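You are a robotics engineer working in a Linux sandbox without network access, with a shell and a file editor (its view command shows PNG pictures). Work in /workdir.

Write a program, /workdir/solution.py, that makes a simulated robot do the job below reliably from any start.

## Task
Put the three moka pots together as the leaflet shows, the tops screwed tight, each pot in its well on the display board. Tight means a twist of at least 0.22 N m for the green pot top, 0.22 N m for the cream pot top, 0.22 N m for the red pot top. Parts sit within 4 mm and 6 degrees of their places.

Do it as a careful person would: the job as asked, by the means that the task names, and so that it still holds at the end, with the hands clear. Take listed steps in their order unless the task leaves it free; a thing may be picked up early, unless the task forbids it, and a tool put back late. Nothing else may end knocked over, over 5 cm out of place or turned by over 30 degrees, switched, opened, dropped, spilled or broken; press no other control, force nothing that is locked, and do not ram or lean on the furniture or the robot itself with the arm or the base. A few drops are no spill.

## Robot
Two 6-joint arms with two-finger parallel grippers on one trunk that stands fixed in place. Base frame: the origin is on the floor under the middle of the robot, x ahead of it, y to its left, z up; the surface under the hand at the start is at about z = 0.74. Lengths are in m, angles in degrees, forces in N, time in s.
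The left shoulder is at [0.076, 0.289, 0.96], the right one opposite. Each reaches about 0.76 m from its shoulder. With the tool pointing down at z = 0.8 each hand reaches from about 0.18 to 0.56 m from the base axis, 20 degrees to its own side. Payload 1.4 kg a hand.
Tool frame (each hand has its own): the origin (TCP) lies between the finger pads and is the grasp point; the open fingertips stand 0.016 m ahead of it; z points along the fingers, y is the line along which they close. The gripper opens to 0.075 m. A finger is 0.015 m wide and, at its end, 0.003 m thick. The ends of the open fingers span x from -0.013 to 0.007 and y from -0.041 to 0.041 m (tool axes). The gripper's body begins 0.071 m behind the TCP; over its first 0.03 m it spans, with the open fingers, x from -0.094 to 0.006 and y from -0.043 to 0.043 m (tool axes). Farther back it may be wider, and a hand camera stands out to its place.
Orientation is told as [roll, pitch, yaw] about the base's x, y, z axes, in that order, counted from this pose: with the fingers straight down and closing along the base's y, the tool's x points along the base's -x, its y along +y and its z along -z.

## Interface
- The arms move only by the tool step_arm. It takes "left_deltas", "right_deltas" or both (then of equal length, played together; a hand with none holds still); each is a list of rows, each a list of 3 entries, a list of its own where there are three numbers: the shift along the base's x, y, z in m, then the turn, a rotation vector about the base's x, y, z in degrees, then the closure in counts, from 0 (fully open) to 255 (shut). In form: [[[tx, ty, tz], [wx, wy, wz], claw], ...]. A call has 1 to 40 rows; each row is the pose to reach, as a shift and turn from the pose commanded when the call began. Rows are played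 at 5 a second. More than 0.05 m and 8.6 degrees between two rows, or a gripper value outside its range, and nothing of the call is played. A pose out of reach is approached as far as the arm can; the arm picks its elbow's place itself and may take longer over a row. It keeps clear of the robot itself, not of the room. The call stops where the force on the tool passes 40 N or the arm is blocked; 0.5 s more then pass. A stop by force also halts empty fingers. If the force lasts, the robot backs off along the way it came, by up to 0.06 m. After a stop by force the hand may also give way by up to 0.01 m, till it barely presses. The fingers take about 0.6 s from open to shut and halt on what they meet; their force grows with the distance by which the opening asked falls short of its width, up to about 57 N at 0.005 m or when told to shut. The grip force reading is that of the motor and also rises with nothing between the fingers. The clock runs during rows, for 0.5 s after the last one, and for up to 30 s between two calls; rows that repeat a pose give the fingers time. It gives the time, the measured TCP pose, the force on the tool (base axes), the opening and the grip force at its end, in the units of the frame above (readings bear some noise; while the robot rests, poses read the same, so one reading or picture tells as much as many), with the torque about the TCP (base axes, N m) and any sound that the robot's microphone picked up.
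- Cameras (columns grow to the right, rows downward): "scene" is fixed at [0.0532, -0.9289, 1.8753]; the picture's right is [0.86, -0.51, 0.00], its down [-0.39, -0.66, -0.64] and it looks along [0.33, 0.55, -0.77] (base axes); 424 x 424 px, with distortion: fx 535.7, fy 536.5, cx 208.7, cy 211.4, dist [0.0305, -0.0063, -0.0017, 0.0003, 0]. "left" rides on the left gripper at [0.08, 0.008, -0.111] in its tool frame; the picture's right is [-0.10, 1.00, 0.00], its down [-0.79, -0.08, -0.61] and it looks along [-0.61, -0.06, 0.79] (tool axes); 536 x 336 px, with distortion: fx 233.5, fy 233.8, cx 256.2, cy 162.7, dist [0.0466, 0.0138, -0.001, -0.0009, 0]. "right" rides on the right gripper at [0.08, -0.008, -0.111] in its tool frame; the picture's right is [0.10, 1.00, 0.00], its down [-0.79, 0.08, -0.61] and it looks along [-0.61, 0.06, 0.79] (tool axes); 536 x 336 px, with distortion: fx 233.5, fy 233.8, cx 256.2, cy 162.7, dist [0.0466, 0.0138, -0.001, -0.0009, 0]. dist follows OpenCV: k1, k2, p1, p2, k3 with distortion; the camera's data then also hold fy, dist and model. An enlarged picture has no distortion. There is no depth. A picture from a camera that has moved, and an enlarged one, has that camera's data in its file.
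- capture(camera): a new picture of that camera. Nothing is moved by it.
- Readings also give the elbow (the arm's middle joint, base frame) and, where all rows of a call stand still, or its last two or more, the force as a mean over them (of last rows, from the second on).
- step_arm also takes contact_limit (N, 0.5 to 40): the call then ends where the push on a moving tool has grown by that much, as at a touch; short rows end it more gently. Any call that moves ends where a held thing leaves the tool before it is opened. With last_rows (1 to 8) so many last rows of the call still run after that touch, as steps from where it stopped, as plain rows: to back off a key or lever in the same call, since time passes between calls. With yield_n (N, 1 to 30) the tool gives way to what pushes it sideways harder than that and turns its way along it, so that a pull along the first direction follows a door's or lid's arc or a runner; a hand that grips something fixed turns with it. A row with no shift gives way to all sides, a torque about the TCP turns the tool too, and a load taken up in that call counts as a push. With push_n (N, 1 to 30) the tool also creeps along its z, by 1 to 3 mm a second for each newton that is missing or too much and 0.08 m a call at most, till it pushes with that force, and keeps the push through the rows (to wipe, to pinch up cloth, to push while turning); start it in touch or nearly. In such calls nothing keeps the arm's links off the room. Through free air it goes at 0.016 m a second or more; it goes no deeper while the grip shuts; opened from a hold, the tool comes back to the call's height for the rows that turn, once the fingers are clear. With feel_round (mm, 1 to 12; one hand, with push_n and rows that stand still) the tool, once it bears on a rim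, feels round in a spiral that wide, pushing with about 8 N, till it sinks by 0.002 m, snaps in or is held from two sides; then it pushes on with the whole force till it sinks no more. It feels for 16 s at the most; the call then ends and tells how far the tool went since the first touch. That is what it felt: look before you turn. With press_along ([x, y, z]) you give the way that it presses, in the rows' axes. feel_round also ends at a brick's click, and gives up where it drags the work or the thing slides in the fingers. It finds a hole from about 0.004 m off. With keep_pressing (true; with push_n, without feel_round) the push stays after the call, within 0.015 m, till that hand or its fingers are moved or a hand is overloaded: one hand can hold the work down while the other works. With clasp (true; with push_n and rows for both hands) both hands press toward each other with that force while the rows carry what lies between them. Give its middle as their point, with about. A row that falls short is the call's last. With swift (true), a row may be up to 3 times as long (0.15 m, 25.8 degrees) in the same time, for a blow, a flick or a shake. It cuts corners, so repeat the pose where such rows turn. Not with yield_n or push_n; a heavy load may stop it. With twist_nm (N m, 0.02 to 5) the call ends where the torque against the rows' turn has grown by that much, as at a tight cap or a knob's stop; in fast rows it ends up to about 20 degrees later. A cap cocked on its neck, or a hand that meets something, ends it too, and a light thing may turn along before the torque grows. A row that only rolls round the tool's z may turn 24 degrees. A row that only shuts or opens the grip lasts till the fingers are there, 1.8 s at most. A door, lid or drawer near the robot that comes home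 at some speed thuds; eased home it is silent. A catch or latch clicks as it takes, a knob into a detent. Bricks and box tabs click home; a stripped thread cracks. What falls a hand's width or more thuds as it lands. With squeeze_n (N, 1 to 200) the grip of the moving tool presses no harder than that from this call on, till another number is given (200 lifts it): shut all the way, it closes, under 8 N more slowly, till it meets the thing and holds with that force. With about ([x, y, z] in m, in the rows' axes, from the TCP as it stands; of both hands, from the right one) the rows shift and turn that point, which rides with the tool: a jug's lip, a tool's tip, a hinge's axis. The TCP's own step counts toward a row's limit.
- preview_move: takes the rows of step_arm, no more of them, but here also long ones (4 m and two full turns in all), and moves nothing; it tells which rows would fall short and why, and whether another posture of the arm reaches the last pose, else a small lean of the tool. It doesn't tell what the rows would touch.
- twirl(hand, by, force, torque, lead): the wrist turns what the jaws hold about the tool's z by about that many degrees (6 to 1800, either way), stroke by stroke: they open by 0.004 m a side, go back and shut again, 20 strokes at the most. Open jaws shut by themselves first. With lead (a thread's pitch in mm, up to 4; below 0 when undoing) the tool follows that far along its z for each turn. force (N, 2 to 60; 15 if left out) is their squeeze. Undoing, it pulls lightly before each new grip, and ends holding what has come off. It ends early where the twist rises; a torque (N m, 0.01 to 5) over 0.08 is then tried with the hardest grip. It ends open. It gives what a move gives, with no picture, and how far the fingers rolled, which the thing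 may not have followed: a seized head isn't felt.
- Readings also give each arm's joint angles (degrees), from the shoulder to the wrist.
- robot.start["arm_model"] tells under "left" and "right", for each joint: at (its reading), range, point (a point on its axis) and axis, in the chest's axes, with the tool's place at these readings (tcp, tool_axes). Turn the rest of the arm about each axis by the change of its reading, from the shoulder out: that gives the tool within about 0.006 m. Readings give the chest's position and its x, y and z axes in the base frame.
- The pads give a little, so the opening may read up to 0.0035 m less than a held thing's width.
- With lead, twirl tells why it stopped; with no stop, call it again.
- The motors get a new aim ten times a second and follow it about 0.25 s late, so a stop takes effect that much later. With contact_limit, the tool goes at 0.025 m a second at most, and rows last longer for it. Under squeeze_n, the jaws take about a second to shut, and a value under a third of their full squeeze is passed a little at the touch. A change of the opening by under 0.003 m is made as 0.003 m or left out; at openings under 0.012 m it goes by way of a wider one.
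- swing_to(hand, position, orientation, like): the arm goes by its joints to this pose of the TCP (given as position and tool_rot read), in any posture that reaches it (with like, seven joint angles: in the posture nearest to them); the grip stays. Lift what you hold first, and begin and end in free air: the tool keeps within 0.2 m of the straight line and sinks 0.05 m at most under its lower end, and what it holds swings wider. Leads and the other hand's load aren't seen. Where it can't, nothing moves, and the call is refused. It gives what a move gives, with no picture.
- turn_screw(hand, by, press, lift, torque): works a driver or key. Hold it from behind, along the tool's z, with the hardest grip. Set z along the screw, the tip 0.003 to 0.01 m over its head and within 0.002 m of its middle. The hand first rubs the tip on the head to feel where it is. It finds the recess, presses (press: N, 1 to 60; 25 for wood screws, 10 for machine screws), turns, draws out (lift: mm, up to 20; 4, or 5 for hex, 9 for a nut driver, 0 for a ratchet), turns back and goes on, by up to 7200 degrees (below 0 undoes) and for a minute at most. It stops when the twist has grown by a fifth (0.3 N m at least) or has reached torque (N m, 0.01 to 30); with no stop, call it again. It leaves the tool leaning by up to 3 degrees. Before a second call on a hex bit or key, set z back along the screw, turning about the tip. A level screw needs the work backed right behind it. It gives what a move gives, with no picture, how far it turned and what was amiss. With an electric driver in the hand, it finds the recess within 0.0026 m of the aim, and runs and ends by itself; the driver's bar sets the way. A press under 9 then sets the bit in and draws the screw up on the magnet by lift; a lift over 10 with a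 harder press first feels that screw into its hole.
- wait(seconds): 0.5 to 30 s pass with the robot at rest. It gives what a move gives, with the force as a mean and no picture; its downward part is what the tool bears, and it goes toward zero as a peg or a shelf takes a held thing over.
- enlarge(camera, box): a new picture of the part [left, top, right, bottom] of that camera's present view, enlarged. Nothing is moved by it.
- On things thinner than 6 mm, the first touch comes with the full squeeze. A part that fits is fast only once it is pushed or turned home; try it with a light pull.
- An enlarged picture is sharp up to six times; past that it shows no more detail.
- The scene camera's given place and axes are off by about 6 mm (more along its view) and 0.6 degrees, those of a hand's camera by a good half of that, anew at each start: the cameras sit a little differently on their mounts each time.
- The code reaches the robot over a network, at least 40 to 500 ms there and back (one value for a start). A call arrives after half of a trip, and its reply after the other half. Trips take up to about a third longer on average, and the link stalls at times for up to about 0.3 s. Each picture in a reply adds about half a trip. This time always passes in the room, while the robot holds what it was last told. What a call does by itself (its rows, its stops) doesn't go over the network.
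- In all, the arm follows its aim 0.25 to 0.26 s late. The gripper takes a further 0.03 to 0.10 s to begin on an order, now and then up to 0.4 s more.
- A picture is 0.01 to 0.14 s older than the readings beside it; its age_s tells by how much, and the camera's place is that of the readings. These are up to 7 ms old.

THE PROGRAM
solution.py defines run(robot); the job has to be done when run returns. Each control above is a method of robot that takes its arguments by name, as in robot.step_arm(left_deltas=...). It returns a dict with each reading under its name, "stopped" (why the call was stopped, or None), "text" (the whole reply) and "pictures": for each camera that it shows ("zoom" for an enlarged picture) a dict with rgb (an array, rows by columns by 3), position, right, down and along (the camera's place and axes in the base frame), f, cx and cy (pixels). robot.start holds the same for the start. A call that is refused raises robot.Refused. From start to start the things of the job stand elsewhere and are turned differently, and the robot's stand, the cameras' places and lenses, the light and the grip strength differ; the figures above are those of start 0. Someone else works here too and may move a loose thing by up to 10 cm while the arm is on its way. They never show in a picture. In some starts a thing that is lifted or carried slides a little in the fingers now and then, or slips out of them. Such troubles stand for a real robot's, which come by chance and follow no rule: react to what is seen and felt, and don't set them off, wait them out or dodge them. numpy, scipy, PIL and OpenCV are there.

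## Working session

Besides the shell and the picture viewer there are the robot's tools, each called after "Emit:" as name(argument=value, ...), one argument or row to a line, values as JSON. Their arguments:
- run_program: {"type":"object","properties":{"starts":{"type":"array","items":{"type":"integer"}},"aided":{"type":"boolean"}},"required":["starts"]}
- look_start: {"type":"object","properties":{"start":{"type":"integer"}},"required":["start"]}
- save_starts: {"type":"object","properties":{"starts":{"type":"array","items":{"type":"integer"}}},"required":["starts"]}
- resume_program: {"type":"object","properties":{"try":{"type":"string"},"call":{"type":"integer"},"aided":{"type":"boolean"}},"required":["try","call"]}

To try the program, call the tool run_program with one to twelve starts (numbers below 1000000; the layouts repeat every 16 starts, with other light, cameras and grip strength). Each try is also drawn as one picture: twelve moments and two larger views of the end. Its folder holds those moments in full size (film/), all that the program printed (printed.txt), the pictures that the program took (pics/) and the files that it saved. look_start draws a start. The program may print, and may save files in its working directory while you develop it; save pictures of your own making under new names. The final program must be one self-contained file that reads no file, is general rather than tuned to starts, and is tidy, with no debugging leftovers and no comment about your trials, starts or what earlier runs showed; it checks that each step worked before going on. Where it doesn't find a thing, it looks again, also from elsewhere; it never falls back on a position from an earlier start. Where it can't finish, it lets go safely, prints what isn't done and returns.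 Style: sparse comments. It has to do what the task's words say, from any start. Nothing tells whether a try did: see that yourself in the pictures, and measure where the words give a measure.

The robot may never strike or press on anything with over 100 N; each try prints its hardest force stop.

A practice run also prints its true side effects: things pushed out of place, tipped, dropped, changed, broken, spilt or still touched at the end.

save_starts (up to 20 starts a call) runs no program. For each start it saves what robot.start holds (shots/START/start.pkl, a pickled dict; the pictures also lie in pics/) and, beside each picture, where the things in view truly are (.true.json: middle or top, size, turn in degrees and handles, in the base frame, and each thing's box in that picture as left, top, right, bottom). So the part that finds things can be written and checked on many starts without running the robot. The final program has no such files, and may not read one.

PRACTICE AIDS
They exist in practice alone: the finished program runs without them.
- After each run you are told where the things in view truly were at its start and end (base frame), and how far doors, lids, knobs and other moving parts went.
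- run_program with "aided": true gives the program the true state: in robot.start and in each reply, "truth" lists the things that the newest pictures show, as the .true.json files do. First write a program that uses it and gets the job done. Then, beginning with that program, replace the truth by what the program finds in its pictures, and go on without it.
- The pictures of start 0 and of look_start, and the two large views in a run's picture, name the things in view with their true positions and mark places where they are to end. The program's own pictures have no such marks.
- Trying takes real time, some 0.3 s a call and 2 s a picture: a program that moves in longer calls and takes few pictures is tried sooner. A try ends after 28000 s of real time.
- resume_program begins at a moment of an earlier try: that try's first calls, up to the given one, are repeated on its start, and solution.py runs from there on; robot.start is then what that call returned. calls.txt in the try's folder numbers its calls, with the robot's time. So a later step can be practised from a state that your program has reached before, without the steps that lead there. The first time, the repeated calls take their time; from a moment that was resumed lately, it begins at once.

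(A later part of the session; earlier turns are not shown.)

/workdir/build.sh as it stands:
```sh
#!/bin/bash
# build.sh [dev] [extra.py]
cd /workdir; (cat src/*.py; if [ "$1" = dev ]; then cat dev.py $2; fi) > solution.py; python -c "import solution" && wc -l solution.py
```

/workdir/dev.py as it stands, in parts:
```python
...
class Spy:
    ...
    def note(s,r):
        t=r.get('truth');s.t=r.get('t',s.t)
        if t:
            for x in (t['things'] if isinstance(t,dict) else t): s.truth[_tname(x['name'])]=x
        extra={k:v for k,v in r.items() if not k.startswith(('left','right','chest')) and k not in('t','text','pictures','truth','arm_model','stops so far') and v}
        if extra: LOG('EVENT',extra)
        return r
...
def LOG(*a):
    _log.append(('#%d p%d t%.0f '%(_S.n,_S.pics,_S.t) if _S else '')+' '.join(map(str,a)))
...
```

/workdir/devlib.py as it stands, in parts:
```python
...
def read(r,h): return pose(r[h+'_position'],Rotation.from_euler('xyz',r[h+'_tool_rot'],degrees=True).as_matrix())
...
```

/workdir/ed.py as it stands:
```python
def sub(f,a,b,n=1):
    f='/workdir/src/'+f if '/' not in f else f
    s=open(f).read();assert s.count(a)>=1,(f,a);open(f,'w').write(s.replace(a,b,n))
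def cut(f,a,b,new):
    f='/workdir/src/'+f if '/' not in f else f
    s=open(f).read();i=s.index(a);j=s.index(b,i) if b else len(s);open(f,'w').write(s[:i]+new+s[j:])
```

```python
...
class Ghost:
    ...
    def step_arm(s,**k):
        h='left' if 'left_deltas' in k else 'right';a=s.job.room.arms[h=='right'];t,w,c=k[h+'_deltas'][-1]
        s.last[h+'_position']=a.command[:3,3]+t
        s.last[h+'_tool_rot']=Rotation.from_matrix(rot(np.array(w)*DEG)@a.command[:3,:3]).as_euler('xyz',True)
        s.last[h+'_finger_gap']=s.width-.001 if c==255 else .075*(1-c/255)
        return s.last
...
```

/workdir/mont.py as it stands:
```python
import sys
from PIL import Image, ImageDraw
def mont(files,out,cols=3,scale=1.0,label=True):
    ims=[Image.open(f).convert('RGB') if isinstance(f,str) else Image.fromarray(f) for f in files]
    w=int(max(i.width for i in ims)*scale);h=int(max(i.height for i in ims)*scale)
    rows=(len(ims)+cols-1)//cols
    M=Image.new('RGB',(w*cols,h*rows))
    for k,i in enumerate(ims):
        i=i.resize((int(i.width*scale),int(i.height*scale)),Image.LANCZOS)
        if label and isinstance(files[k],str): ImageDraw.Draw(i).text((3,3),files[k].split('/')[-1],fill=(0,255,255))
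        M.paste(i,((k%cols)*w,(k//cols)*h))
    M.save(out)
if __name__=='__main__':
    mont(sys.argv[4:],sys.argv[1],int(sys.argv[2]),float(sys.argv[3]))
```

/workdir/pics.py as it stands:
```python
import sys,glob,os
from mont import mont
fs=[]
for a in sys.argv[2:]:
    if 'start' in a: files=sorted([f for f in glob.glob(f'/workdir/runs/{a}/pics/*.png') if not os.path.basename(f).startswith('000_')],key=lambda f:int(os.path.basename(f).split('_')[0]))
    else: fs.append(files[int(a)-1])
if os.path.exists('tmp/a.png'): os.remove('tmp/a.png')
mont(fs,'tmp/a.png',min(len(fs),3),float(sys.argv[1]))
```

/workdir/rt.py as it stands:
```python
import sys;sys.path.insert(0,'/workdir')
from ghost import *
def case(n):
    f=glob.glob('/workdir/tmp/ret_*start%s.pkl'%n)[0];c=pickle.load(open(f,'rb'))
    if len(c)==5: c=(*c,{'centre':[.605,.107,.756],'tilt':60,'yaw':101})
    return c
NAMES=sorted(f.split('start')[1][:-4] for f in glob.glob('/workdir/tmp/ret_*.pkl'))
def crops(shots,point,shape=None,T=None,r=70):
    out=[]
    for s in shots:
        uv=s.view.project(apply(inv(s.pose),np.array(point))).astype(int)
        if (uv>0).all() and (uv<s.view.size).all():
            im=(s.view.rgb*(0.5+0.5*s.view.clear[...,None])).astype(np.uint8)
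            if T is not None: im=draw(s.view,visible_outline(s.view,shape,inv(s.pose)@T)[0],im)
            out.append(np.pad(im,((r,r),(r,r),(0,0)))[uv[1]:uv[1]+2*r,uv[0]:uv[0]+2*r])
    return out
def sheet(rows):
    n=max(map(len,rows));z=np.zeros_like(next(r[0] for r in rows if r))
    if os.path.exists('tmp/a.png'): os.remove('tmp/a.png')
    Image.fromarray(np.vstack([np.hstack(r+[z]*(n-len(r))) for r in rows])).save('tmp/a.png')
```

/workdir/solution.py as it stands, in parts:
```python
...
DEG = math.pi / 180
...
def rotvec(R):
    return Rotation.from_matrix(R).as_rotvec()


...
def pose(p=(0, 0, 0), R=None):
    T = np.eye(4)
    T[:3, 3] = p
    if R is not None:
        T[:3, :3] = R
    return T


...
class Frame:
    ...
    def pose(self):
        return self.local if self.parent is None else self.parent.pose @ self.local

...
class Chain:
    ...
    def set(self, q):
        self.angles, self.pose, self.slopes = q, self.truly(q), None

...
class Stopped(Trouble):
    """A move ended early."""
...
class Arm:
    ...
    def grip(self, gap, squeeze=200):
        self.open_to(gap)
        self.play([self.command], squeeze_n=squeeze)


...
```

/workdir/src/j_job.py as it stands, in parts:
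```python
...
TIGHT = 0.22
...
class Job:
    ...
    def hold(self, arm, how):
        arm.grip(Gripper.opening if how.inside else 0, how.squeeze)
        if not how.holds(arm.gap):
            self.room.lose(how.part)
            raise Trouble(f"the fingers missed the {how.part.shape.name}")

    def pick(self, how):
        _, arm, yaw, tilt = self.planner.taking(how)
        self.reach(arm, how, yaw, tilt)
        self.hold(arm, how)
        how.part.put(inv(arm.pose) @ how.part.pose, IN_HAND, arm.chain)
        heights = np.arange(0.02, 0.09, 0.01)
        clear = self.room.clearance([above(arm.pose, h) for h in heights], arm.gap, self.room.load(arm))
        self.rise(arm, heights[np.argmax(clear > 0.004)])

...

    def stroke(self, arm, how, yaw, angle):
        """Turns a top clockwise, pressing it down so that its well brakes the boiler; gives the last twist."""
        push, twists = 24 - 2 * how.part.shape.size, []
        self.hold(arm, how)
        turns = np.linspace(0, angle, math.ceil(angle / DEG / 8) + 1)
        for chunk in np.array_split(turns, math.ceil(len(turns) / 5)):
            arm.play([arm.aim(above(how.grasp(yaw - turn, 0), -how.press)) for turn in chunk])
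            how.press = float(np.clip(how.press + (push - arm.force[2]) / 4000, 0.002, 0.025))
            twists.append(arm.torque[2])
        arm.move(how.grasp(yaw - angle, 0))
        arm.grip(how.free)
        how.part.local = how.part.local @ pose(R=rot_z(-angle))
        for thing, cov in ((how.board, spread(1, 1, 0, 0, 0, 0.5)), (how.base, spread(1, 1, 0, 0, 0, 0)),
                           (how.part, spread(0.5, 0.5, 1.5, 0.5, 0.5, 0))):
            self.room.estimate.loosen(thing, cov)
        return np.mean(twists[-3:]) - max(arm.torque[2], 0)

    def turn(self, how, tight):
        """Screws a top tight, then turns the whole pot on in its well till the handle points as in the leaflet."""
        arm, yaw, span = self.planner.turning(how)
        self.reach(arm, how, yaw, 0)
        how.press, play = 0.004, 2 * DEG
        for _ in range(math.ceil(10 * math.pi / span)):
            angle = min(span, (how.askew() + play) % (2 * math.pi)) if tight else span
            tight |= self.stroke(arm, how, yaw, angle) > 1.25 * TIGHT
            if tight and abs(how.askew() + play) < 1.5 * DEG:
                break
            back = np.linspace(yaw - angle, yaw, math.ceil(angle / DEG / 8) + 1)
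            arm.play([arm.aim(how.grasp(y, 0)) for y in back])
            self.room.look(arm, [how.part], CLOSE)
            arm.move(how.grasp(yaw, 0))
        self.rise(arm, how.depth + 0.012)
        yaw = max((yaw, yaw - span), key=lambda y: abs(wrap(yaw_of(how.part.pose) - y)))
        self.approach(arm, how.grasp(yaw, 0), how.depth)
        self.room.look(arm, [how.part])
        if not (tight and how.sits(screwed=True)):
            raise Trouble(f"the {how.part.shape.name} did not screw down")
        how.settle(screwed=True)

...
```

```bash
cd /workdir && cat > tmp/e.py <<'E'
from ed import *
sub('j_job.py','''    def stroke(self, arm, how, yaw, angle):''','''    def stroke(self, arm, how, yaw, angle, push):''')
sub('j_job.py','''        push, twists = 24 - 2 * how.part.shape.size, []
        self.hold(arm, how)
        turns = np.linspace(0, angle, math.ceil(angle / DEG / 8) + 1)
''','''        self.hold(arm, how)
        turns, twists = np.linspace(0, angle, math.ceil(angle / DEG / 8) + 1), []
''')
sub('j_job.py','''        how.press, play = 0.004, 2 * DEG
        for _ in range(math.ceil(10 * math.pi / span)):
''','''        how.press, play, push = 0.004, 2 * DEG, 26 - 3 * how.part.shape.size
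        for turned in np.arange(0, 6, span / (2 * math.pi)):
''')
sub('j_job.py','''            tight |= self.stroke(arm, how, yaw, angle) > 1.25 * TIGHT
''','''            if turned > 2.7 and not tight:
                push = min(push + 2, 31)
            tight |= self.stroke(arm, how, yaw, angle, push) > 1.25 * TIGHT
''')
E
PYTHONPATH=. python tmp/e.py
grep -h "stroke" runs/040_*/log.txt | grep -o "press [0-9]*" | sort | uniq -c | sort -k3 -n | tail -5
cat > x_slip.py <<'E'

# dev only: lets parts go at a random moment of the carrying, to practise the recovery
SLIP={'boiler':.5,'funnel':.7,'plate':1,'lid':1}
_limit[:]=4,40
_slipped=set();_rows=[None];_hold=Job.hold;_play=Arm.play
def _holding(j,arm,how):
    _hold(j,arm,how);_rows[0]=None
    if how not in _slipped:
        _slipped.add(how);rng=np.random.default_rng(int(abs(arm.pose[0,3])*1e6))
        if rng.uniform()<SLIP.get(how.part.shape.kind,0): _rows[:]=int(rng.integers(3,22)),how
def _playing(arm,aims,**k):
    if _rows[0] is None or k: return _play(arm,aims,**k)
    n,how=_rows
    if not how.part.held: _rows[0]=None;return _play(arm,aims,**k)
    if n>=len(aims): _rows[0]=max(0,n-len(aims)-2);return _play(arm,aims,**k)
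    _rows[0]=None;aims=(list(aims)+[aims[-1]]*2)[:n+3];wide=int(255*(1-min(arm.gap+.012,.075)/.075))
    rows=[[(T[:3,3]-arm.command[:3,3]).tolist(),(rotvec(T[:3,:3]@arm.command[:3,:3].T)/DEG).tolist(),arm.claw if i<n else wide] for i,T in enumerate(aims)]
    arm.note(arm.robot.step_arm(**{arm.name+'_deltas':rows}));arm.command=aims[-1]
    LOG('EVENT DROP',how.part.shape.name,how.part.at*1e3)
    arm.grip(0,how.squeeze)
    raise Stopped('let go')
Job.hold=_holding;Arm.play=_playing
E
./build.sh dev x_slip.py && python -c "
import ast;ast.parse(open('/workdir/solution.py').read())" && grep -n "_stroked" dev.py | head -2
```

```text
      5 press 16
      7 press 17
      3 press 18
      1 press 19
      1 press 20
2050 solution.py
60:def _stroked(r,j,arm,how,*a):
75:_wrap(Job,'stroke',lambda *a:_tw.clear(),_stroked);_wrap(Job,'turn',lambda j,how,**k:LOG('TURN',how.part.shape.name))
```

```bash
cd /workdir && sed -i 's|/ 4000, 0.002, 0.025))|/ 4000, 0.002, 0.028))|' src/j_job.py && grep -n "0.028" src/j_job.py && ./build.sh dev x_slip.py
```

```text
239:            how.press = float(np.clip(how.press + (push - arm.force[2]) / 4000, 0.002, 0.028))
2050 solution.py
```

Emit:
run_program(
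  starts=[161,162,163,164,165,166],
  aided=true,
)

```text
start 161: the program ran to its end; ended at 1136 s after 598 calls; force stops 0; side effects: none; picture: runs/041_start161/film.png
truly, at the start (base frame, m): beech display board middle [0.323, -0.068, 0.749], turned -92.0 degrees; small boiler middle [0.308, 0.346, 0.766], turned -130.0 degrees; small coffee funnel middle [0.57, -0.132, 0.768], turned -81.0 degrees; small filter plate middle [0.473, 0.015, 0.762], turned -81.0 degrees; green pot lid middle [0.293, -0.462, 0.754], turned 10.0 degrees; medium boiler middle [0.521, 0.142, 0.77], turned 164.0 degrees; medium coffee funnel middle [0.573, 0.027, 0.766], turned -81.0 degrees; medium filter plate middle [0.485, -0.064, 0.762], turned -81.0 degrees; cream pot lid middle [0.326, 0.207, 0.754], turned 99.0 degrees; large boiler middle [0.644, 0.191, 0.774], turned 92.0 degrees; large coffee funnel middle [0.558, -0.053, 0.776], turned -81.0 degrees; large filter plate middle [0.497, -0.143, 0.762], turned -81.0 degrees; red pot lid middle [0.548, 0.307, 0.754], turned 36.0 degrees; green pot top middle [0.561, -0.25, 0.773], turned -7.0 degrees; cream pot top middle [0.313, -0.339, 0.777], turned 9.0 degrees; red pot top middle [0.518, -0.401, 0.781], turned -128.0 degrees
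truly, at the end (base frame, m): beech display board middle [0.323, -0.067, 0.749], turned -92.0 degrees; small boiler middle [0.333, 0.069, 0.778], turned 81.0 degrees; green pot lid middle [0.333, 0.069, 0.869], turned -13.0 degrees; medium boiler middle [0.329, -0.062, 0.782], turned 130.0 degrees; medium coffee funnel middle [0.329, -0.062, 0.787], turned -107.0 degrees; medium filter plate middle [0.485, -0.064, 0.762], turned -81.0 degrees; cream pot lid middle [0.326, 0.207, 0.754], turned 99.0 degrees; large boiler middle [0.322, -0.198, 0.786], turned 41.0 degrees; large coffee funnel middle [0.322, -0.197, 0.791], turned -82.0 degrees; large filter plate middle [0.34, -0.218, 0.825], turned -4.0 degrees; red pot lid middle [0.548, 0.307, 0.754], turned 36.0 degrees; green pot top middle [0.333, 0.058, 0.827], turned -91.0 degrees; cream pot top middle [0.313, -0.339, 0.777], turned 9.0 degrees; red pot top middle [0.518, -0.401, 0.781], turned -128.0 degrees
small boiler: let go
medium funnel: let go
small funnel: let go
large plate: let go
large plate: no way was found to take the large plate
medium plate: no way was found to take the medium plate
medium plate: no way was found to take the medium plate
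small plate: let go
large plate: something is in the way at the large plate
large plate: something is in the way at the large plate
medium plate: no way was found to take the medium plate
medium plate: the medium plate is not where it was
green lid: let go
not done: large plate, medium plate, red top, cream top, red lid, cream lid

start 162: the program ran to its end; ended at 1761 s after 959 calls; force stops 0; side effects: none; picture: runs/041_start162/film.png
truly, at the start (base frame, m): beech display board middle [0.275, -0.024, 0.749], turned -97.0 degrees; small boiler middle [0.52, 0.265, 0.766], turned -147.0 degrees; small coffee funnel middle [0.532, -0.128, 0.762], turned -98.0 degrees; small filter plate middle [0.411, 0.06, 0.762], turned -90.0 degrees; green pot lid middle [0.323, -0.436, 0.754], turned 123.0 degrees; medium boiler middle [0.241, 0.288, 0.77], turned 76.0 degrees; medium coffee funnel middle [0.519, 0.06, 0.766], turned -94.0 degrees; medium filter plate middle [0.411, -0.02, 0.762], turned -90.0 degrees; cream pot lid middle [0.221, 0.428, 0.754], turned 100.0 degrees; large boiler middle [0.372, 0.302, 0.774], turned -81.0 degrees; large coffee funnel middle [0.485, -0.02, 0.776], turned -90.0 degrees; large filter plate middle [0.411, -0.1, 0.762], turned -90.0 degrees; red pot lid middle [0.354, 0.427, 0.754], turned -122.0 degrees; green pot top middle [0.435, -0.241, 0.773], turned -4.0 degrees; cream pot top middle [0.264, -0.3, 0.777], turned 34.0 degrees; red pot top middle [0.526, -0.375, 0.781], turned -99.0 degrees
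truly, at the end (base frame, m): beech display board middle [0.275, -0.024, 0.749], turned -97.0 degrees; small boiler middle [0.296, 0.11, 0.778], turned 63.0 degrees; green pot lid middle [0.297, 0.109, 0.869], turned -146.0 degrees; medium boiler middle [0.282, -0.019, 0.782], turned -81.0 degrees; cream pot lid middle [0.281, -0.018, 0.885], turned -9.0 degrees; large boiler middle [0.264, -0.155, 0.786], turned -161.0 degrees; red pot lid middle [0.265, -0.155, 0.901], turned 148.0 degrees; green pot top middle [0.294, 0.099, 0.827], turned -99.0 degrees; cream pot top middle [0.28, -0.03, 0.839], turned -97.0 degrees; red pot top middle [0.263, -0.165, 0.851], turned -95.0 degrees
large boiler: let go
large boiler: the large boiler is not where it was
large funnel: let go
medium funnel: let go
small funnel: let go
large plate: let go
medium plate: let go
small plate: let go
red lid: let go
cream lid: let go
green lid: let go
all three pots are put together

start 163: the program ran to its end; ended at 1364 s after 828 calls; force stops 0; side effects: none; picture: runs/041_start163/film.png
truly, at the start (base frame, m): beech display board middle [0.358, -0.087, 0.749], turned -92.0 degrees; small boiler middle [0.502, 0.079, 0.766], turned -117.0 degrees; small coffee funnel middle [0.576, -0.196, 0.768], turned -87.0 degrees; small filter plate middle [0.494, -0.04, 0.762], turned -87.0 degrees; green pot lid middle [0.33, -0.544, 0.754], turned 102.0 degrees; medium boiler middle [0.335, 0.179, 0.77], turned -117.0 degrees; medium coffee funnel middle [0.604, 0.072, 0.766], turned -59.0 degrees; medium filter plate middle [0.498, -0.12, 0.762], turned -87.0 degrees; cream pot lid middle [0.339, 0.326, 0.754], turned 18.0 degrees; large boiler middle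 [0.49, 0.205, 0.774], turned -99.0 degrees; large coffee funnel middle [0.572, -0.117, 0.776], turned -87.0 degrees; large filter plate middle [0.502, -0.2, 0.762], turned -87.0 degrees; red pot lid middle [0.722, 0.218, 0.754], turned 93.0 degrees; green pot top middle [0.541, -0.306, 0.773], turned 0.0 degrees; cream pot top middle [0.445, -0.466, 0.777], turned -79.0 degrees; red pot top middle [0.627, -0.415, 0.781], turned -33.0 degrees
truly, at the end (base frame, m): beech display board middle [0.357, -0.087, 0.749], turned -92.0 degrees; small boiler middle [0.367, 0.047, 0.778], turned 5.0 degrees; green pot lid middle [0.367, 0.047, 0.869], turned 85.0 degrees; medium boiler middle [0.364, -0.082, 0.782], turned -135.0 degrees; cream pot lid middle [0.363, -0.082, 0.885], turned -39.0 degrees; large boiler middle [0.358, -0.216, 0.786], turned 155.0 degrees; red pot lid middle [0.36, -0.217, 0.901], turned 39.0 degrees; green pot top middle [0.366, 0.036, 0.827], turned -93.0 degrees; cream pot top middle [0.363, -0.093, 0.839], turned -91.0 degrees; red pot top middle [0.358, -0.227, 0.851], turned -91.0 degrees
medium boiler: let go
large plate: let go
medium plate: let go
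small plate: let go
small plate: the small plate is not where it was
red lid: let go
cream lid: let go
green lid: let go
all three pots are put together

start 164: the program ran to its end; ended at 1020 s after 531 calls; force stops 0; side effects: none; picture: runs/041_start164/film.png
truly, at the start (base frame, m): beech display board middle [0.304, -0.147, 0.749], turned -91.0 degrees; small boiler middle [0.521, 0.077, 0.766], turned -86.0 degrees; small coffee funnel middle [0.535, -0.191, 0.768], turned -92.0 degrees; small filter plate middle [0.467, -0.029, 0.762], turned -92.0 degrees; green pot lid middle [0.396, -0.614, 0.754], turned -80.0 degrees; medium boiler middle [0.299, 0.13, 0.77], turned -48.0 degrees; medium coffee funnel middle [0.541, -0.031, 0.772], turned -92.0 degrees; medium filter plate middle [0.464, -0.109, 0.762], turned -92.0 degrees; cream pot lid middle [0.305, 0.3, 0.754], turned -180.0 degrees; large boiler middle [0.421, 0.189, 0.774], turned -88.0 degrees; large coffee funnel middle [0.538, -0.111, 0.776], turned -92.0 degrees; large filter plate middle [0.461, -0.189, 0.762], turned -92.0 degrees; red pot lid middle [0.472, 0.331, 0.754], turned 97.0 degrees; green pot top middle [0.462, -0.324, 0.773], turned -32.0 degrees; cream pot top middle [0.315, -0.439, 0.777], turned 168.0 degrees; red pot top middle [0.535, -0.494, 0.781], turned -71.0 degrees
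truly, at the end (base frame, m): beech display board middle [0.304, -0.147, 0.749], turned -91.0 degrees; small boiler middle [0.312, -0.013, 0.778], turned 171.0 degrees; small filter plate middle [0.311, -0.013, 0.806], turned -61.0 degrees; green pot lid middle [0.312, -0.014, 0.869], turned 49.0 degrees; medium boiler middle [0.299, 0.13, 0.77], turned -48.0 degrees; medium coffee funnel middle [0.541, -0.031, 0.772], turned -92.0 degrees; medium filter plate middle [0.494, -0.108, 0.761], turned -89.0 degrees; cream pot lid middle [0.305, 0.3, 0.754], turned -180.0 degrees; large boiler middle [0.295, -0.149, 0.792], turned -22.0 degrees; large coffee funnel middle [0.538, -0.111, 0.776], turned -92.0 degrees; large filter plate middle [0.461, -0.189, 0.762], turned -92.0 degrees; red pot lid middle [0.472, 0.331, 0.754], turned 97.0 degrees; green pot top middle [0.312, -0.024, 0.827], turned -93.0 degrees; cream pot top middle [0.315, -0.439, 0.777], turned 168.0 degrees; red pot top middle [0.535, -0.494, 0.781], turned -71.0 degrees
large boiler: let go
large boiler: the large boiler was not found
medium boiler: no way was found to take the medium boiler
medium boiler: no way was found to take the medium boiler
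large boiler: the large boiler was not found
large boiler: the large boiler was not found
medium boiler: no way was found to take the medium boiler
medium boiler: no way was found to take the medium boiler
small plate: let go
green lid: let go
not done: large boiler, medium boiler, large funnel, medium funnel, large plate, medium plate, red top, cream top, red lid, cream lid

start 165: the program ran to its end; ended at 1649 s after 885 calls; force stops 0; side effects: none; picture: runs/041_start165/film.png
truly, at the start (base frame, m): beech display board middle [0.335, -0.11, 0.749], turned -85.0 degrees; small boiler middle [0.465, 0.115, 0.766], turned -94.0 degrees; small coffee funnel middle [0.562, -0.204, 0.762], turned -66.0 degrees; small filter plate middle [0.461, -0.04, 0.762], turned -90.0 degrees; green pot lid middle [0.283, -0.395, 0.754], turned -14.0 degrees; medium boiler middle [0.306, 0.158, 0.77], turned -88.0 degrees; medium coffee funnel middle [0.562, -0.096, 0.766], turned -107.0 degrees; medium filter plate middle [0.461, -0.12, 0.762], turned -90.0 degrees; cream pot lid middle [0.301, 0.278, 0.754], turned -52.0 degrees; large boiler middle [0.432, 0.234, 0.774], turned 164.0 degrees; large coffee funnel middle [0.575, 0.161, 0.77], turned 96.0 degrees; large filter plate middle [0.461, -0.2, 0.762], turned -90.0 degrees; red pot lid middle [0.574, 0.328, 0.754], turned 96.0 degrees; green pot top middle [0.535, -0.319, 0.773], turned -51.0 degrees; cream pot top middle [0.401, -0.441, 0.777], turned 65.0 degrees; red pot top middle [0.547, -0.458, 0.781], turned -94.0 degrees
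truly, at the end (base frame, m): beech display board middle [0.333, -0.109, 0.749], turned -85.0 degrees; small boiler middle [0.326, 0.024, 0.778], turned -156.0 degrees; green pot lid middle [0.326, 0.023, 0.869], turned 60.0 degrees; medium boiler middle [0.338, -0.105, 0.782], turned 67.0 degrees; cream pot lid middle [0.338, -0.105, 0.885], turned -87.0 degrees; large boiler middle [0.349, -0.24, 0.786], turned 135.0 degrees; red pot lid middle [0.349, -0.239, 0.901], turned 38.0 degrees; green pot top middle [0.327, 0.014, 0.827], turned -83.0 degrees; cream pot top middle [0.339, -0.116, 0.839], turned -85.0 degrees; red pot top middle [0.351, -0.25, 0.851], turned -83.0 degrees
large boiler: let go
small funnel: let go
large plate: let go
medium plate: let go
small plate: let go
red lid: let go
cream lid: let go
green lid: let go
all three pots are put together

start 166: the program ran to its end; ended at 1348 s after 883 calls; force stops 0; side effects: none; picture: runs/041_start166/film.png
truly, at the start (base frame, m): beech display board middle [0.338, -0.11, 0.749], turned -89.0 degrees; small boiler middle [0.457, 0.161, 0.766], turned 128.0 degrees; small coffee funnel middle [0.569, -0.225, 0.762], turned -39.0 degrees; small filter plate middle [0.461, -0.04, 0.762], turned -90.0 degrees; green pot lid middle [0.311, -0.55, 0.754], turned -67.0 degrees; medium boiler middle [0.341, 0.149, 0.77], turned -31.0 degrees; medium coffee funnel middle [0.572, -0.033, 0.766], turned -175.0 degrees; medium filter plate middle [0.461, -0.12, 0.762], turned -90.0 degrees; cream pot lid middle [0.348, 0.311, 0.754], turned 3.0 degrees; large boiler middle [0.631, 0.213, 0.774], turned 80.0 degrees; large coffee funnel middle [0.535, -0.12, 0.776],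 turned -90.0 degrees; large filter plate middle [0.461, -0.2, 0.762], turned -90.0 degrees; red pot lid middle [0.47, 0.303, 0.754], turned -66.0 degrees; green pot top middle [0.529, -0.336, 0.773], turned -4.0 degrees; cream pot top middle [0.329, -0.418, 0.777], turned 0.0 degrees; red pot top middle [0.455, -0.533, 0.781], turned 27.0 degrees
truly, at the end (base frame, m): beech display board middle [0.337, -0.11, 0.749], turned -89.0 degrees; small boiler middle [0.341, 0.026, 0.778], turned -6.0 degrees; green pot lid middle [0.341, 0.025, 0.869], turned 126.0 degrees; medium boiler middle [0.343, -0.106, 0.782], turned -69.0 degrees; cream pot lid middle [0.344, -0.106, 0.885], turned -54.0 degrees; large boiler middle [0.344, -0.242, 0.786], turned -112.0 degrees; red pot lid middle [0.344, -0.242, 0.901], turned -125.0 degrees; green pot top middle [0.341, 0.015, 0.827], turned -88.0 degrees; cream pot top middle [0.343, -0.117, 0.839], turned -90.0 degrees; red pot top middle [0.344, -0.252, 0.851], turned -88.0 degrees
large boiler: let go
small boiler: let go
large funnel: let go
small funnel: let go
large plate: let go
medium plate: let go
small plate: let go
red lid: let go
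cream lid: let go
green lid: let go
all three pots are put together
```

```bash
cd /workdir; grep -A42 "DROP large plate" runs/041_start161/log.txt | cut -c1-170 | grep -v "RECOVER"; echo; grep -A22 "DROP large boiler" runs/041_start164/log.txt | cut -c1-170| grep -v "RECOVER"
```

```text
#264 p92 t446 EVENT DROP large plate [ 324.1 -196.5  882.7]
#265 p92 t451 TROUBLE in mount let go
#267 p92 t454 FIND [ 325.5 -196.5  740. ]
#288 p100 t476 retrieve True large plate [493.4 -60.1 752.7] tilt 32.3 | err [153.4 158.9 -68.3] tilt 0 yaw -4
#288 p100 t476 scores 0.46 d226 t32; 0.46 d228 t27; 0.46 d226 t32;
#288 p100 t476 TROUBLE in taking no way was found to take the large plate
#290 p100 t509 TROUBLE in taking no way was found to take the medium plate
#292 p100 t516 FIND [487.7 -64.  758.3]
#309 p108 t536 retrieve True medium plate [488.  -63.9 758.3] tilt 0.8 | err [ 3.   0.1  0.3] tilt 0 yaw -81
#309 p108 t536 scores 0.83 d3 t0; 0.76 d9 t0; 0.19 d161 t0;
#309 p108 t536 TROUBLE in taking no way was found to take the medium plate
#311 p108 t550 PICK small plate left tilt 0 yaw 76 cost 13
#314 p109 t560   see 0.89 1.00 small plate [ 476.4   14.9  758.1] tilt 0.1 | err [ 3.4 -0.1  0.1] tilt 0 yaw -81 
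#317 p110 t563   see 0.89 1.00 small plate [ 476.3   14.9  758.2] tilt 0.1 | err [ 3.3 -0.1  0.2] tilt 0 yaw -81 
#318 p110 t565   creep miss [-0.3 -1.6  0.8] l lag [-0.8 -1.1  2.6] -0.3 F [-0.5  0.   1.6] Tz -0.01 gap 64.7
#319 p110 t566   creep miss [-0.5  0.4  0.1] l lag [-1.3 -0.8  2.7] -0.2 F [-0.9 -0.7  2.1] Tz -0.01 gap 64.7
#320 p110 t569   hold -1.0 l lag [ 0.1 -0.5  1.2] -0.1 F [-6.4  3.2  1.1] Tz 0.03 gap 44.2
#322 p111 t570   holes 0.49
#322 p111 t570  put None yaw -40
#323 p111 t572 EVENT DROP small plate [ 446.8   41.4  812.4]
#324 p111 t576 TROUBLE in mount let go
#326 p111 t579 FIND [ 446.3   42.6  740. ]
#343 p119 t601 retrieve True small plate [ 470.7   17.5  758.8] tilt 1.2 | err [ 3.7 -0.5  0.8] tilt 0 yaw -87
#343 p119 t601 scores 0.79 d4 t0; 0.71 d11 t0; 0.52 d87 t0;
#343 p119 t601 PICK small plate left tilt 0 yaw -145 cost 11
#346 p120 t619   see 0.86 1.00 small plate [ 470.8   17.6  758.7] tilt 1.2 | err [ 3.8 -0.4  0.7] tilt 0 yaw -87 
#349 p121 t622   see 0.87 1.00 small plate [ 471.1   17.7  758.3] tilt 1.0 | err [ 4.1 -0.3  0.3] tilt 0 yaw -87 
#350 p121 t624   creep miss [ 1.2  1.7  0.2] l lag [-0.8  0.2  2.6] 0.5 F [-5.8  5.4  1.1] Tz 0.02 gap 64.5
#351 p121 t626   creep miss [ 0.9  0.2 -0.9] l lag [ 0.1  0.4  1.7] 0.1 F [-1.3  0.9  1.3] Tz 0.01 gap 64.5
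#352 p121 t628   hold -1.4 l lag [ 0.5  0.7  1.3] 0.1 F [ 1.  -0.5  1.3] Tz -0.01 gap 43.8
#354 p122 t629   holes 0.47
#354 p122 t629  put None yaw -40
#356 p123 t633   see 0.49 0.79 small plate [ 404.1  144.1  895.8] tilt 1.2 | err [ 5.1  1.1 -0.2] tilt 1 yaw 17 slid [ 0.5  0.7 -0.3 -0.4 -1.1]
#356 p123 t633   see 0.75 0.92 small funnel [ 338.4   68.2  760.9] tilt 0.6 | err [ 5.4  1.2 -0.1] tilt 0 yaw -116 
#358 p124 t635   see 0.43 0.78 small plate [ 337.2   69.2  866.6] tilt 0.5 | err [ 4.2  1.2 -0.4] tilt 1 yaw 17 slid [ 0.7  0.5 -0.7 -0.4 -1. ]
#361 p125 t638   see 0.58 0.83 small plate [ 337.9   67.9  818.6] tilt 0.8 | err [ 4.9  0.9 -0.4] tilt 1 yaw 17 slid [ 1.1  0.3 -1.1 -0.8 -1.3]
#362 p125 t640   creep miss [ 0.3  0.  -1.6] l lag [-0.4 -0.4 -0.2] -0.3 F [-4.2  3.6  1.1] Tz 0.02 gap 43.8
#363 p125 t641   creep miss [ 0.5  0.2  1.9] l lag [ 0.1 -0.1  1.7] -0.2 F [ 0.1  0.3  1.4] Tz -0.03 gap 43.8

#51 p25 t97 EVENT DROP large boiler [ 379.4 -182.7  830.3]
#52 p25 t101 TROUBLE in mount let go
#54 p25 t104 FIND [ 381.  -182.7  740. ]
#71 p33 t122 retrieve False large boiler [ 381.  -182.7  740. ] tilt 0.0 yaw -0 | err [ 86.  -34.7  -5. ] tilt 167 yaw -22
#71 p33 t122 scores 0.31 d172 t114; 0.31 d175 t103; 0.31 d172 t114;
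#86 p46 t157 identify 1 missing ['large boiler'] [] median err 
#108 p56 t192 identify 11 missing ['large boiler'] [] median err [ 7.1  1.8  0. ]
#108 p56 t192 identify 11 missing ['large boiler'] [] median err 
#108 p56 t192 TROUBLE in mount the large boiler was not found
#110 p56 t225 TROUBLE in taking no way was found to take the medium boiler
#112 p56 t238 FIND [ 304.6  131.6  739.8]
#133 p64 t259 retrieve True medium boiler [ 304.6  131.5  739.7] tilt 0.1 yaw 0 | err [ 5.6  1.5 -0.3] tilt 0 yaw -48
#133 p64 t259 scores 0.79 d5 t0; 0.65 d7 t0; 0.25 d158 t0;
#133 p64 t259 TROUBLE in taking no way was found to take the medium boiler
#135 p64 t281 PICK small boiler left tilt 15 yaw -25 cost 20
#137 p65 t285   see 0.80 1.00 small boiler [ 526.9   79.1  739.8] tilt 0.0 yaw 0 | err [ 5.9  2.1 -0.2] tilt 0 yaw -86 
#140 p66 t288   see 0.95 1.00 small boiler [ 526.9   79.   739.8] tilt 0.0 yaw 0 | err [ 5.9  2.  -0.2] tilt 0 yaw -86 
#141 p66 t290   creep miss [-0.6  0.1  0.2] l lag [-0.3  1.   1.3] -0.1 F [-4.6  2.   0.1] Tz 0.02 gap 66.9
#142 p66 t291   creep miss [-0.7 -0.4  1. ] l lag [-1.   0.6  2.4] -0.1 F [-1.8  1.3  3.1] Tz -0.01 gap 66.9
```

```bash
cd /workdir && python pics.py 0.8 041_start161 93 95 97 041_start164 26 28 32 >/dev/null; grep  "large plate\|medium plate" runs/041_start161/log.txt | awk '/p119/{f=1} 1' | tail -22 | cut -c1-170
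```

```text
#263 p92 t443   see 0.79 0.85 large plate [ 385.9 -273.6  911.1] tilt 1.3 | err [ 2.9  3.4 -0.9] tilt 0 yaw 6 slid [ 0.8  0.4 -0.6 -0.  -1.4]
#264 p92 t446 EVENT DROP large plate [ 324.1 -196.5  882.7]
#288 p100 t476 retrieve True large plate [493.4 -60.1 752.7] tilt 32.3 | err [153.4 158.9 -68.3] tilt 0 yaw -4
#288 p100 t476 TROUBLE in taking no way was found to take the large plate
#290 p100 t509 TROUBLE in taking no way was found to take the medium plate
#309 p108 t536 retrieve True medium plate [488.  -63.9 758.3] tilt 0.8 | err [ 3.   0.1  0.3] tilt 0 yaw -81
#309 p108 t536 TROUBLE in taking no way was found to take the medium plate
#383 p134 t664 retrieve True large plate [487.  -62.2 754. ] tilt 8.0 | err [147.  156.8 -67. ] tilt 0 yaw -4
#383 p134 t664 PICK large plate right tilt 0 yaw -61 cost 54
#385 p135 t698   see 0.51 1.00 large plate [487.  -62.2 754.1] tilt 8.0 | err [147.  156.8 -66.9] tilt 0 yaw -4 
#388 p136 t702   see 0.56 1.00 large plate [487.6 -66.5 753.3] tilt 6.9 | err [147.6 152.5 -67.7] tilt 0 yaw -4 
#388 p136 t702 TROUBLE in pick something is in the way at the large plate
#390 p136 t707 PICK large plate right tilt 0 yaw 29 cost 45
#392 p137 t713   see 0.52 1.00 large plate [487.2 -65.6 754.3] tilt 6.7 | err [147.2 153.4 -66.7] tilt 0 yaw -4 
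#395 p138 t717   see 0.56 1.00 large plate [490.2 -59.1 747.1] tilt 10.2 | err [150.2 159.9 -73.9] tilt 0 yaw -4 
#395 p138 t717 TROUBLE in pick something is in the way at the large plate
#414 p146 t741 retrieve True medium plate [487.  -58.5 743.7] tilt 12.0 | err [  2.    5.5 -14.3] tilt 0 yaw -81
#414 p146 t741 TROUBLE in taking no way was found to take the medium plate
#433 p154 t794 retrieve True medium plate [ 630.2   36.9  749.8] tilt 39.0 | err [145.2 100.9  -8.2] tilt 0 yaw -81
#433 p154 t794 PICK medium plate left tilt 70 yaw -15 cost 115
#436 p155 t833 TROUBLE in look the medium plate is not where it was
#598 p182 t1136 END cpu 356 ['medium plate [156.8  -1.8 -52.4] tilt 0 yaw 11', 'cream top [ -26.  -278.5  -62. ] tilt 0 yaw 101', 'cream lid [  -2.2  269.2 -131. ] tilt 0
```

View /workdir/tmp/a.png

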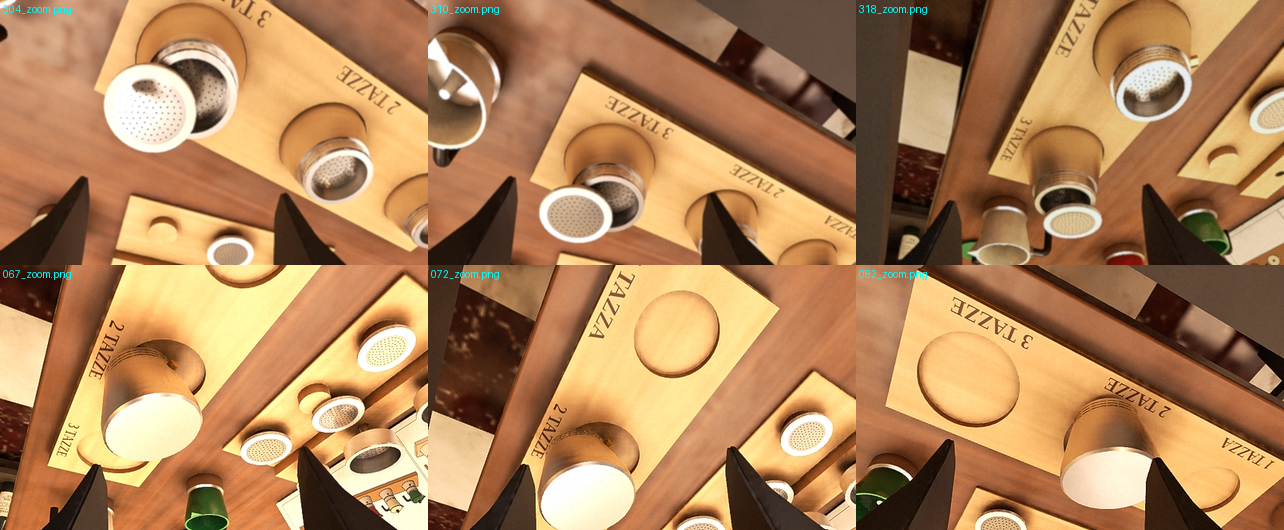

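```bash
cd /workdir && cat t26.py t27.py; ls -la tmp/ret_*.pkl | awk '{print $5,$9}'; for s in 161 162 163 164 165 166; do grep -h "retrieve\|scores\|TROUBLE\|turn over\|press home" runs/041_start$s/log.txt | grep -v "let go" | sed 's/^#[0-9]* //;s/ t[0-9]* / /;s/\[[^]]*\] tilt/t/;s/yaw [-0-9]*//g;s/  */ /g' | cut -c1-90 | awk -v s=$s '/scores/{sub(/p[0-9]* scores/,"");printf "%s",$0;next}{printf "\n%s %s",s,$0}'; done | head -75; df -h /workdir | tail -1
```

```text
# saves the state at each retrieve of a dev run with drops: tmp/ret_RUN_p.pkl (+ truth)
import sys;sys.path.insert(0,'/workdir')
from rep import *
import off
exec(open('/workdir/dev.py').read(),off.__dict__)
if os.environ.get('X'): exec(open('/workdir/'+os.environ['X']).read(),off.__dict__)
d=sys.argv[1];R=Replay(d,1000)
R.swing_to=lambda **k:R.last
ret=Room.retrieve
def Rt(room,shots,part,seat,under):
    for s in shots: s.view.fields.clear()
    holders=[room,room.scene,*room.arms,*[a.camera for a in room.arms]];old=[h.robot for h in holders]
    for h in holders: h.robot=Fake(R.start)
    pickle.dump((room,shots,part,seat,under,off._S.truth.get(part.shape.name)),open(f'/workdir/tmp/ret_{d}_{R.p}.pkl','wb'))
    for h,o in zip(holders,old): h.robot=o
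    ret(room,shots,part,seat,under);print(d,R.p,off._cmp(part),flush=True)
Room.retrieve=Rt
os.chdir('/tmp')
try: off.run(R)
except End: pass
from rt import *
J=off.judge;sc=[];P=off.polished;ps=[]
def j(shots,shape,T,*a):
    s=J(shots,shape,T,*a);sc.append((s,T));return s
def p(*a):
    r=P(*a);ps.append(r);return r
off.judge=j;off.polished=p
for n in (sys.argv[1:] if sys.argv[1] not in '01' else NAMES[int(sys.argv[1])::2]):
    room,shots,part,seat,under,tr=case(n);sc.clear();ps.clear();t0=time.time();room.retrieve(shots,part,seat,under)
    mid=part.shape.height/2*UP;c=apply(pickle.load(open(f'tmp/true_{n}.pkl','rb')),mid) if os.path.exists(f'tmp/true_{n}.pkl') else tr['centre']
    d=lambda T:norm(apply(T,mid)-c)*1e3
    gb=lambda L:(max([s for s,T in L if d(T)<22],default=0),max([s for s,T in L if d(T)>30],default=0))
    print(n,part.shape.kind,part in room.known,'d %.0f tilt %.0f/%.0f good %.2f bad %.2f polished %.2f %.2f %.0fs'%(d(part.pose),math.acos(part.pose[2,2])/DEG,tr['tilt'],*gb(sc),*gb(ps),time.time()-t0),[i for i,(s,T) in enumerate(ps) if d(T)<5][:4],'WRONG'*int(d(part.pose)>22),flush=True)
29165662 tmp/ret_029_start102_54.pkl
29165694 tmp/ret_029_start102_70.pkl
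15638513 tmp/ret_029_start102_82.pkl
29165642 tmp/ret_029_start103_38.pkl
29165683 tmp/ret_029_start103_60.pkl
29165688 tmp/ret_029_start103_76.pkl
29165691 tmp/ret_029_start103_93.pkl
29165658 tmp/ret_029_start104_48.pkl
29165686 tmp/ret_029_start104_60.pkl
29165689 tmp/ret_029_start104_76.pkl
29165668 tmp/ret_029_start105_53.pkl
29165700 tmp/ret_029_start105_69.pkl
29165703 tmp/ret_029_start105_85.pkl
29165661 tmp/ret_029_start106_56.pkl
29165693 tmp/ret_029_start106_72.pkl
29165696 tmp/ret_029_start106_88.pkl
29165687 tmp/ret_029_start107_105.pkl
29165659 tmp/ret_029_start107_53.pkl
29165691 tmp/ret_029_start107_69.pkl
29165685 tmp/ret_029_start107_81.pkl
29165687 tmp/ret_029_start107_95.pkl
29165692 tmp/ret_029_start108_109.pkl
29165665 tmp/ret_029_start108_51.pkl
29165688 tmp/ret_029_start108_63.pkl
29165691 tmp/ret_029_start108_85.pkl
29165692 tmp/ret_029_start108_99.pkl
29176241 tmp/ret_034_start141_56.pkl

161 p49 retrieve True small boiler t 0.5 | err [ 4.6 1.4 -0.9] tilt 0  0.65 d5 t0; 0.47 d7 t10;
161 p65 retrieve True medium funnel t 0.2 | err [ 3.9 -0.8 -0.1] tilt 0  0.63 d4 t0; 0.56 d7 t0; 0.29 d165 t0;
161 p82 retrieve True small funnel t 0.3 | err [ 4.3 0.8 0.2] tilt 0  0.74 d4 t0; 0.72 d6 t0; 0.47 d105 t0;
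161 p100 retrieve True large plate t 32.3 | err [153.4 158.9 -68.3] tilt 0  0.46 d226 t32; 0.46 d228 t27; 0.46 d226 t32;
161 p100 TROUBLE in taking no way was found to take the large plate
161 p100 TROUBLE in taking no way was found to take the medium plate
161 p108 retrieve True medium plate t 0.8 | err [ 3. 0.1 0.3] tilt 0  0.83 d3 t0; 0.76 d9 t0; 0.19 d161 t0;
161 p108 TROUBLE in taking no way was found to take the medium plate
161 p119 retrieve True small plate t 1.2 | err [ 3.7 -0.5 0.8] tilt 0  0.79 d4 t0; 0.71 d11 t0; 0.52 d87 t0;
161 p134 retrieve True large plate t 8.0 | err [147. 156.8 -67. ] tilt 0  0.55 d225 t9; 0.55 d226 t10; 0.55 d225 t9;
161 p136 TROUBLE in pick something is in the way at the large plate
161 p138 TROUBLE in pick something is in the way at the large plate
161 p146 retrieve True medium plate t 12.0 | err [ 2. 5.5 -14.3] tilt 0  0.42 d17 t12; 0.39 d18 t11; 0.38 d203 t41;
161 p146 TROUBLE in taking no way was found to take the medium plate
161 p154 retrieve True medium plate t 39.0 | err [145.2 100.9 -8.2] tilt 0  0.65 d176 t42; 0.58 d166 t42; 0.65 d176 t42;
161 p155 TROUBLE in look the medium plate is not where it was
161 p176 retrieve True green lid t 0.5 | err [ 1.5 2.1 -0.7] tilt 0  0.80 d11 t0; 0.69 d7 t0; 0.08 d118 t0;
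162 p35 retrieve True large boiler t 0.1 | err [ -1.7 -10.7 -0.8] tilt 0  0.71 d11 t0; 0.55 d14 t0; 0.29 d293 t0;
162 p37 TROUBLE in look the large boiler is not where it was
162 p57 retrieve True large boiler t 0.1 | err [ -1.5 -11.1 -1. ] tilt 0  0.72 d11 t0; 0.54 d15 t0; 0.17 d37 t0;
162 p73 retrieve True large funnel t 60.1 | err [ 9.7 13.7 35.6] tilt 60  0.71 d10 t60; 0.71 d10 t60; 0.28 d99 t79;
162 p96 retrieve True medium funnel t 22.7 | err [-6.2 0.6 13.6] tilt 23  0.74 d8 t20; 0.53 d6 t20;
162 p96 EVENT press home
162 p97 TROUBLE in play stopped in row 5 (right hand): the force on the tool changed by as muc
162 p99 EVENT press home
162 p100 TROUBLE in play stopped in row 4 (right hand): the force on the tool changed by as mu
162 p119 retrieve True small funnel t 0.1 | err [-2.8 -9.7 0.3] tilt 0  0.80 d9 t0; 0.74 d14 t0; 0.45 d94 t10;
162 p136 retrieve True large plate t 0.5 | err [-3.2 -9.1 0.5] tilt 0  0.80 d9 t0; 0.79 d10 t0; 0.31 d158 t0;
162 p156 retrieve True medium plate t 1.0 | err [-2.3 -8.6 0.7] tilt 0  0.65 d10 t0; 0.53 d11 t10;
162 p169 retrieve True small plate t 1.2 | err [-2.2 -9.1 0.9] tilt 0  0.65 d9 t0; 0.52 d10 t10;
162 p220 retrieve True red lid t 0.2 | err [ -2.8 -10.7 -0.3] tilt 0  0.88 d16 t0; 0.73 d14 t0;
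162 p236 retrieve True cream lid t 0.6 | err [ -0.8 -10. 0.1] tilt 0  0.94 d15 t0; 0.90 d12 t0; 0.26 d34 t0;
162 p248 retrieve True green lid t 0.2 | err [-3.4 -8.2 -1. ] tilt 0  0.84 d15 t0; 0.63 d13 t0; 0.07 d259 t0;
163 p42 retrieve True medium boiler t 0.1 | err [-7.7 0.5 -0.3] tilt 0  0.70 d8 t0; 0.57 d9 t0; 0.16 d234 t0;
163 p79 retrieve True large plate t 0.6 | err [-7.1 0.9 1.5] tilt 0  0.82 d8 t0; 0.64 d7 t0; 0.35 d197 t0;
163 p97 retrieve True medium plate t 0.6 | err [-7.4 1.9 0.5] tilt 0  0.84 d9 t0; 0.73 d8 t0; 0.37 d155 t0;
163 p115 retrieve True small plate t 25.8 | err [-10.8 1.5 12.7] tilt 153  0.78 d10 t26; 0.78 d10 t26; 0.29 d59 t0;
163 p118 EVENT turn over
163 p119 TROUBLE in look the small plate is not where it was
163 p127 retrieve True small plate t 1.3 | err [-10.3 -0.3 -1.5] tilt 180  0.82 d11 t0; 0.80 d16 t0; 0.27 d33 t0;
163 p130 EVENT turn over
163 p184 retrieve True red lid t 0.4 | err [-10.4 5. 0.7] tilt 0  0.87 d16 t0; 0.75 d21 t0; 0.49 d44 t0;
163 p196 retrieve True cream lid t 0.2 | err [-11.4 -0.3 0.9] tilt 0  0.94 d16 t0; 0.89 d15 t0;
163 p208 retrieve True green lid t 0.4 | err [-1.7 1.6 -0.5] tilt 0  0.88 d11 t0; 0.69 d9 t0; 0.11 d129 t0;
164 p33 retrieve False large boiler t 0.0 | err [ 86. -34.7 -5. ] tilt 167  0.31 d172 t114; 0.31 d175 t103; 0.31 d172 t114;
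164 p56 TROUBLE in mount the large boiler was not found
164 p56 TROUBLE in taking no way was found to take the medium boiler
164 p64 retrieve True medium boiler t 0.1 | err [ 5.6 1.5 -0.3] tilt 0  0.79 d5 t0; 0.65 d7 t0; 0.25 d158 t0;
164 p64 TROUBLE in taking no way was found to take the medium boiler
164 p78 retrieve False large boiler t 0.0 | err [ 86. -34.7 -5. ] tilt 167  0.33 d175 t104; 0.30 d172 t117; 0.33 d175 t104;
164 p101 TROUBLE in mount the large boiler was not found
164 p109 retrieve False large boiler t 0.0 | err [ 86. -34.7 -5. ] tilt 167  0.33 d175 t103; 0.30 d175 t105; 0.33 d175 t103;
164 p132 TROUBLE in mount the large boiler was not found
164 p132 TROUBLE in taking no way was found to take the medium boiler
164 p140 retrieve True medium boiler t 0.1 | err [ 5.5 1.2 -0.5] tilt 0  0.80 d5 t0; 0.60 d7 t0; 0.09 d203 t0;
164 p140 TROUBLE in taking no way was found to take the medium boiler
164 p158 retrieve True small plate t 16.0 | err [ 6.7 2.9 7.4] tilt 16  0.74 d7 t15; 0.74 d7 t16; 0.57 d156 t0;
164 p189 retrieve True green lid t 2.2 | err [ 7.7 2.7 6.6] tilt 8  0.51 d12 t0; 0.49 d5 t0; 0.07 d240 t0;
165 p36 retrieve True large boiler t 0.1 | err [ 1.5 -2.1 -0.5] tilt 0  0.73 d1 t0; 0.53 d11 t0; 0.11 d125 t0;
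165 p77 retrieve True small funnel t 0.4 | err [ 2.8 -2.8 0.4] tilt 0  0.82 d4 t0; 0.74 d4 t0; 0.42 d49 t10;
165 p95 retrieve True large plate t 0.9 | err [-1.5 -2.6 0.8] tilt 0  0.80 d2 t0; 0.68 d3 t0; 0.57 d124 t0;
165 p114 retrieve True medium plate t 22.9 | err [ 2. -3.9 10.2] tilt 158  0.78 d3 t0; 0.75 d5 t23; 0.57 d130 t0;
165 p117 EVENT turn over
165 p137 retrieve True small plate t 16.2 | err [ 2.8 -3. 8.9] tilt 16  0.78 d4 t1; 0.72 d4 t17; 0.57 d123 t0;
165 p195 retrieve True red lid t 0.4 | err [ 3.1 -4.8 -0.2] tilt 0  0.89 d12 t0; 0.78 d6 t0; 0.13 d103 t0;
165 p211 retrieve True cream lid t 0.5 | err [ 4.3 -3.2 0.4] tilt 0  0.98 d12 t0; 0.97 d6 t0; 0.16 d270 t0;
165 p223 retrieve True green lid t 0.3 | err [-1.2 -1.4 0.4] tilt 0  0.89 d11 t0; 0.75 d6 t0; 0.08 d104 t0;
166 p37 retrieve True large boiler t 0.3 | err [-4.1 1.1 -1.1] tilt 0  0.62 d6 t0; 0.50 d14 t0; 0.24 d33 t0;
166 p61 retrieve True small boiler t 0.3 | err [-4.2 0.9 -0.3] tilt 0  0.69 d5 t0; 0.46 d6 t10;
166 p71 retrieve True large funnel t 0.6 | err [-4.1 2.3 0.1] tilt 0  0.70 d4 t0; 0.66 d7 t0; 0.19 d198 t0;
166 p94 retrieve True small funnel t 0.4 | err [-3.1 0.8 0.3] tilt 0  0.71 d3 t0; 0.69 d4 t0; 0.45 d106 t10;
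166 p107 retrieve True large plate t 0.9 | err [-3.6 1.4 2.1] tilt 0  0.71 d9 t0; 0.69 d3 t0; 0.23 d49 t0;
166 p126 retrieve True medium plate t 16.3 | err [-2.5 1.7 9.8] tilt 16  0.74 d2 t0; 0.67 d4 t18; 0.55 d126 t0;
166 p144 retrieve True small plate t 2.3 | err [-2.7 0.6 5.7] tilt 168  0.60 d4 t0; 0.59 d11 t0; 0.29 d45 t0;
/dev/vda        252G  5.9G   76G   8% /
```

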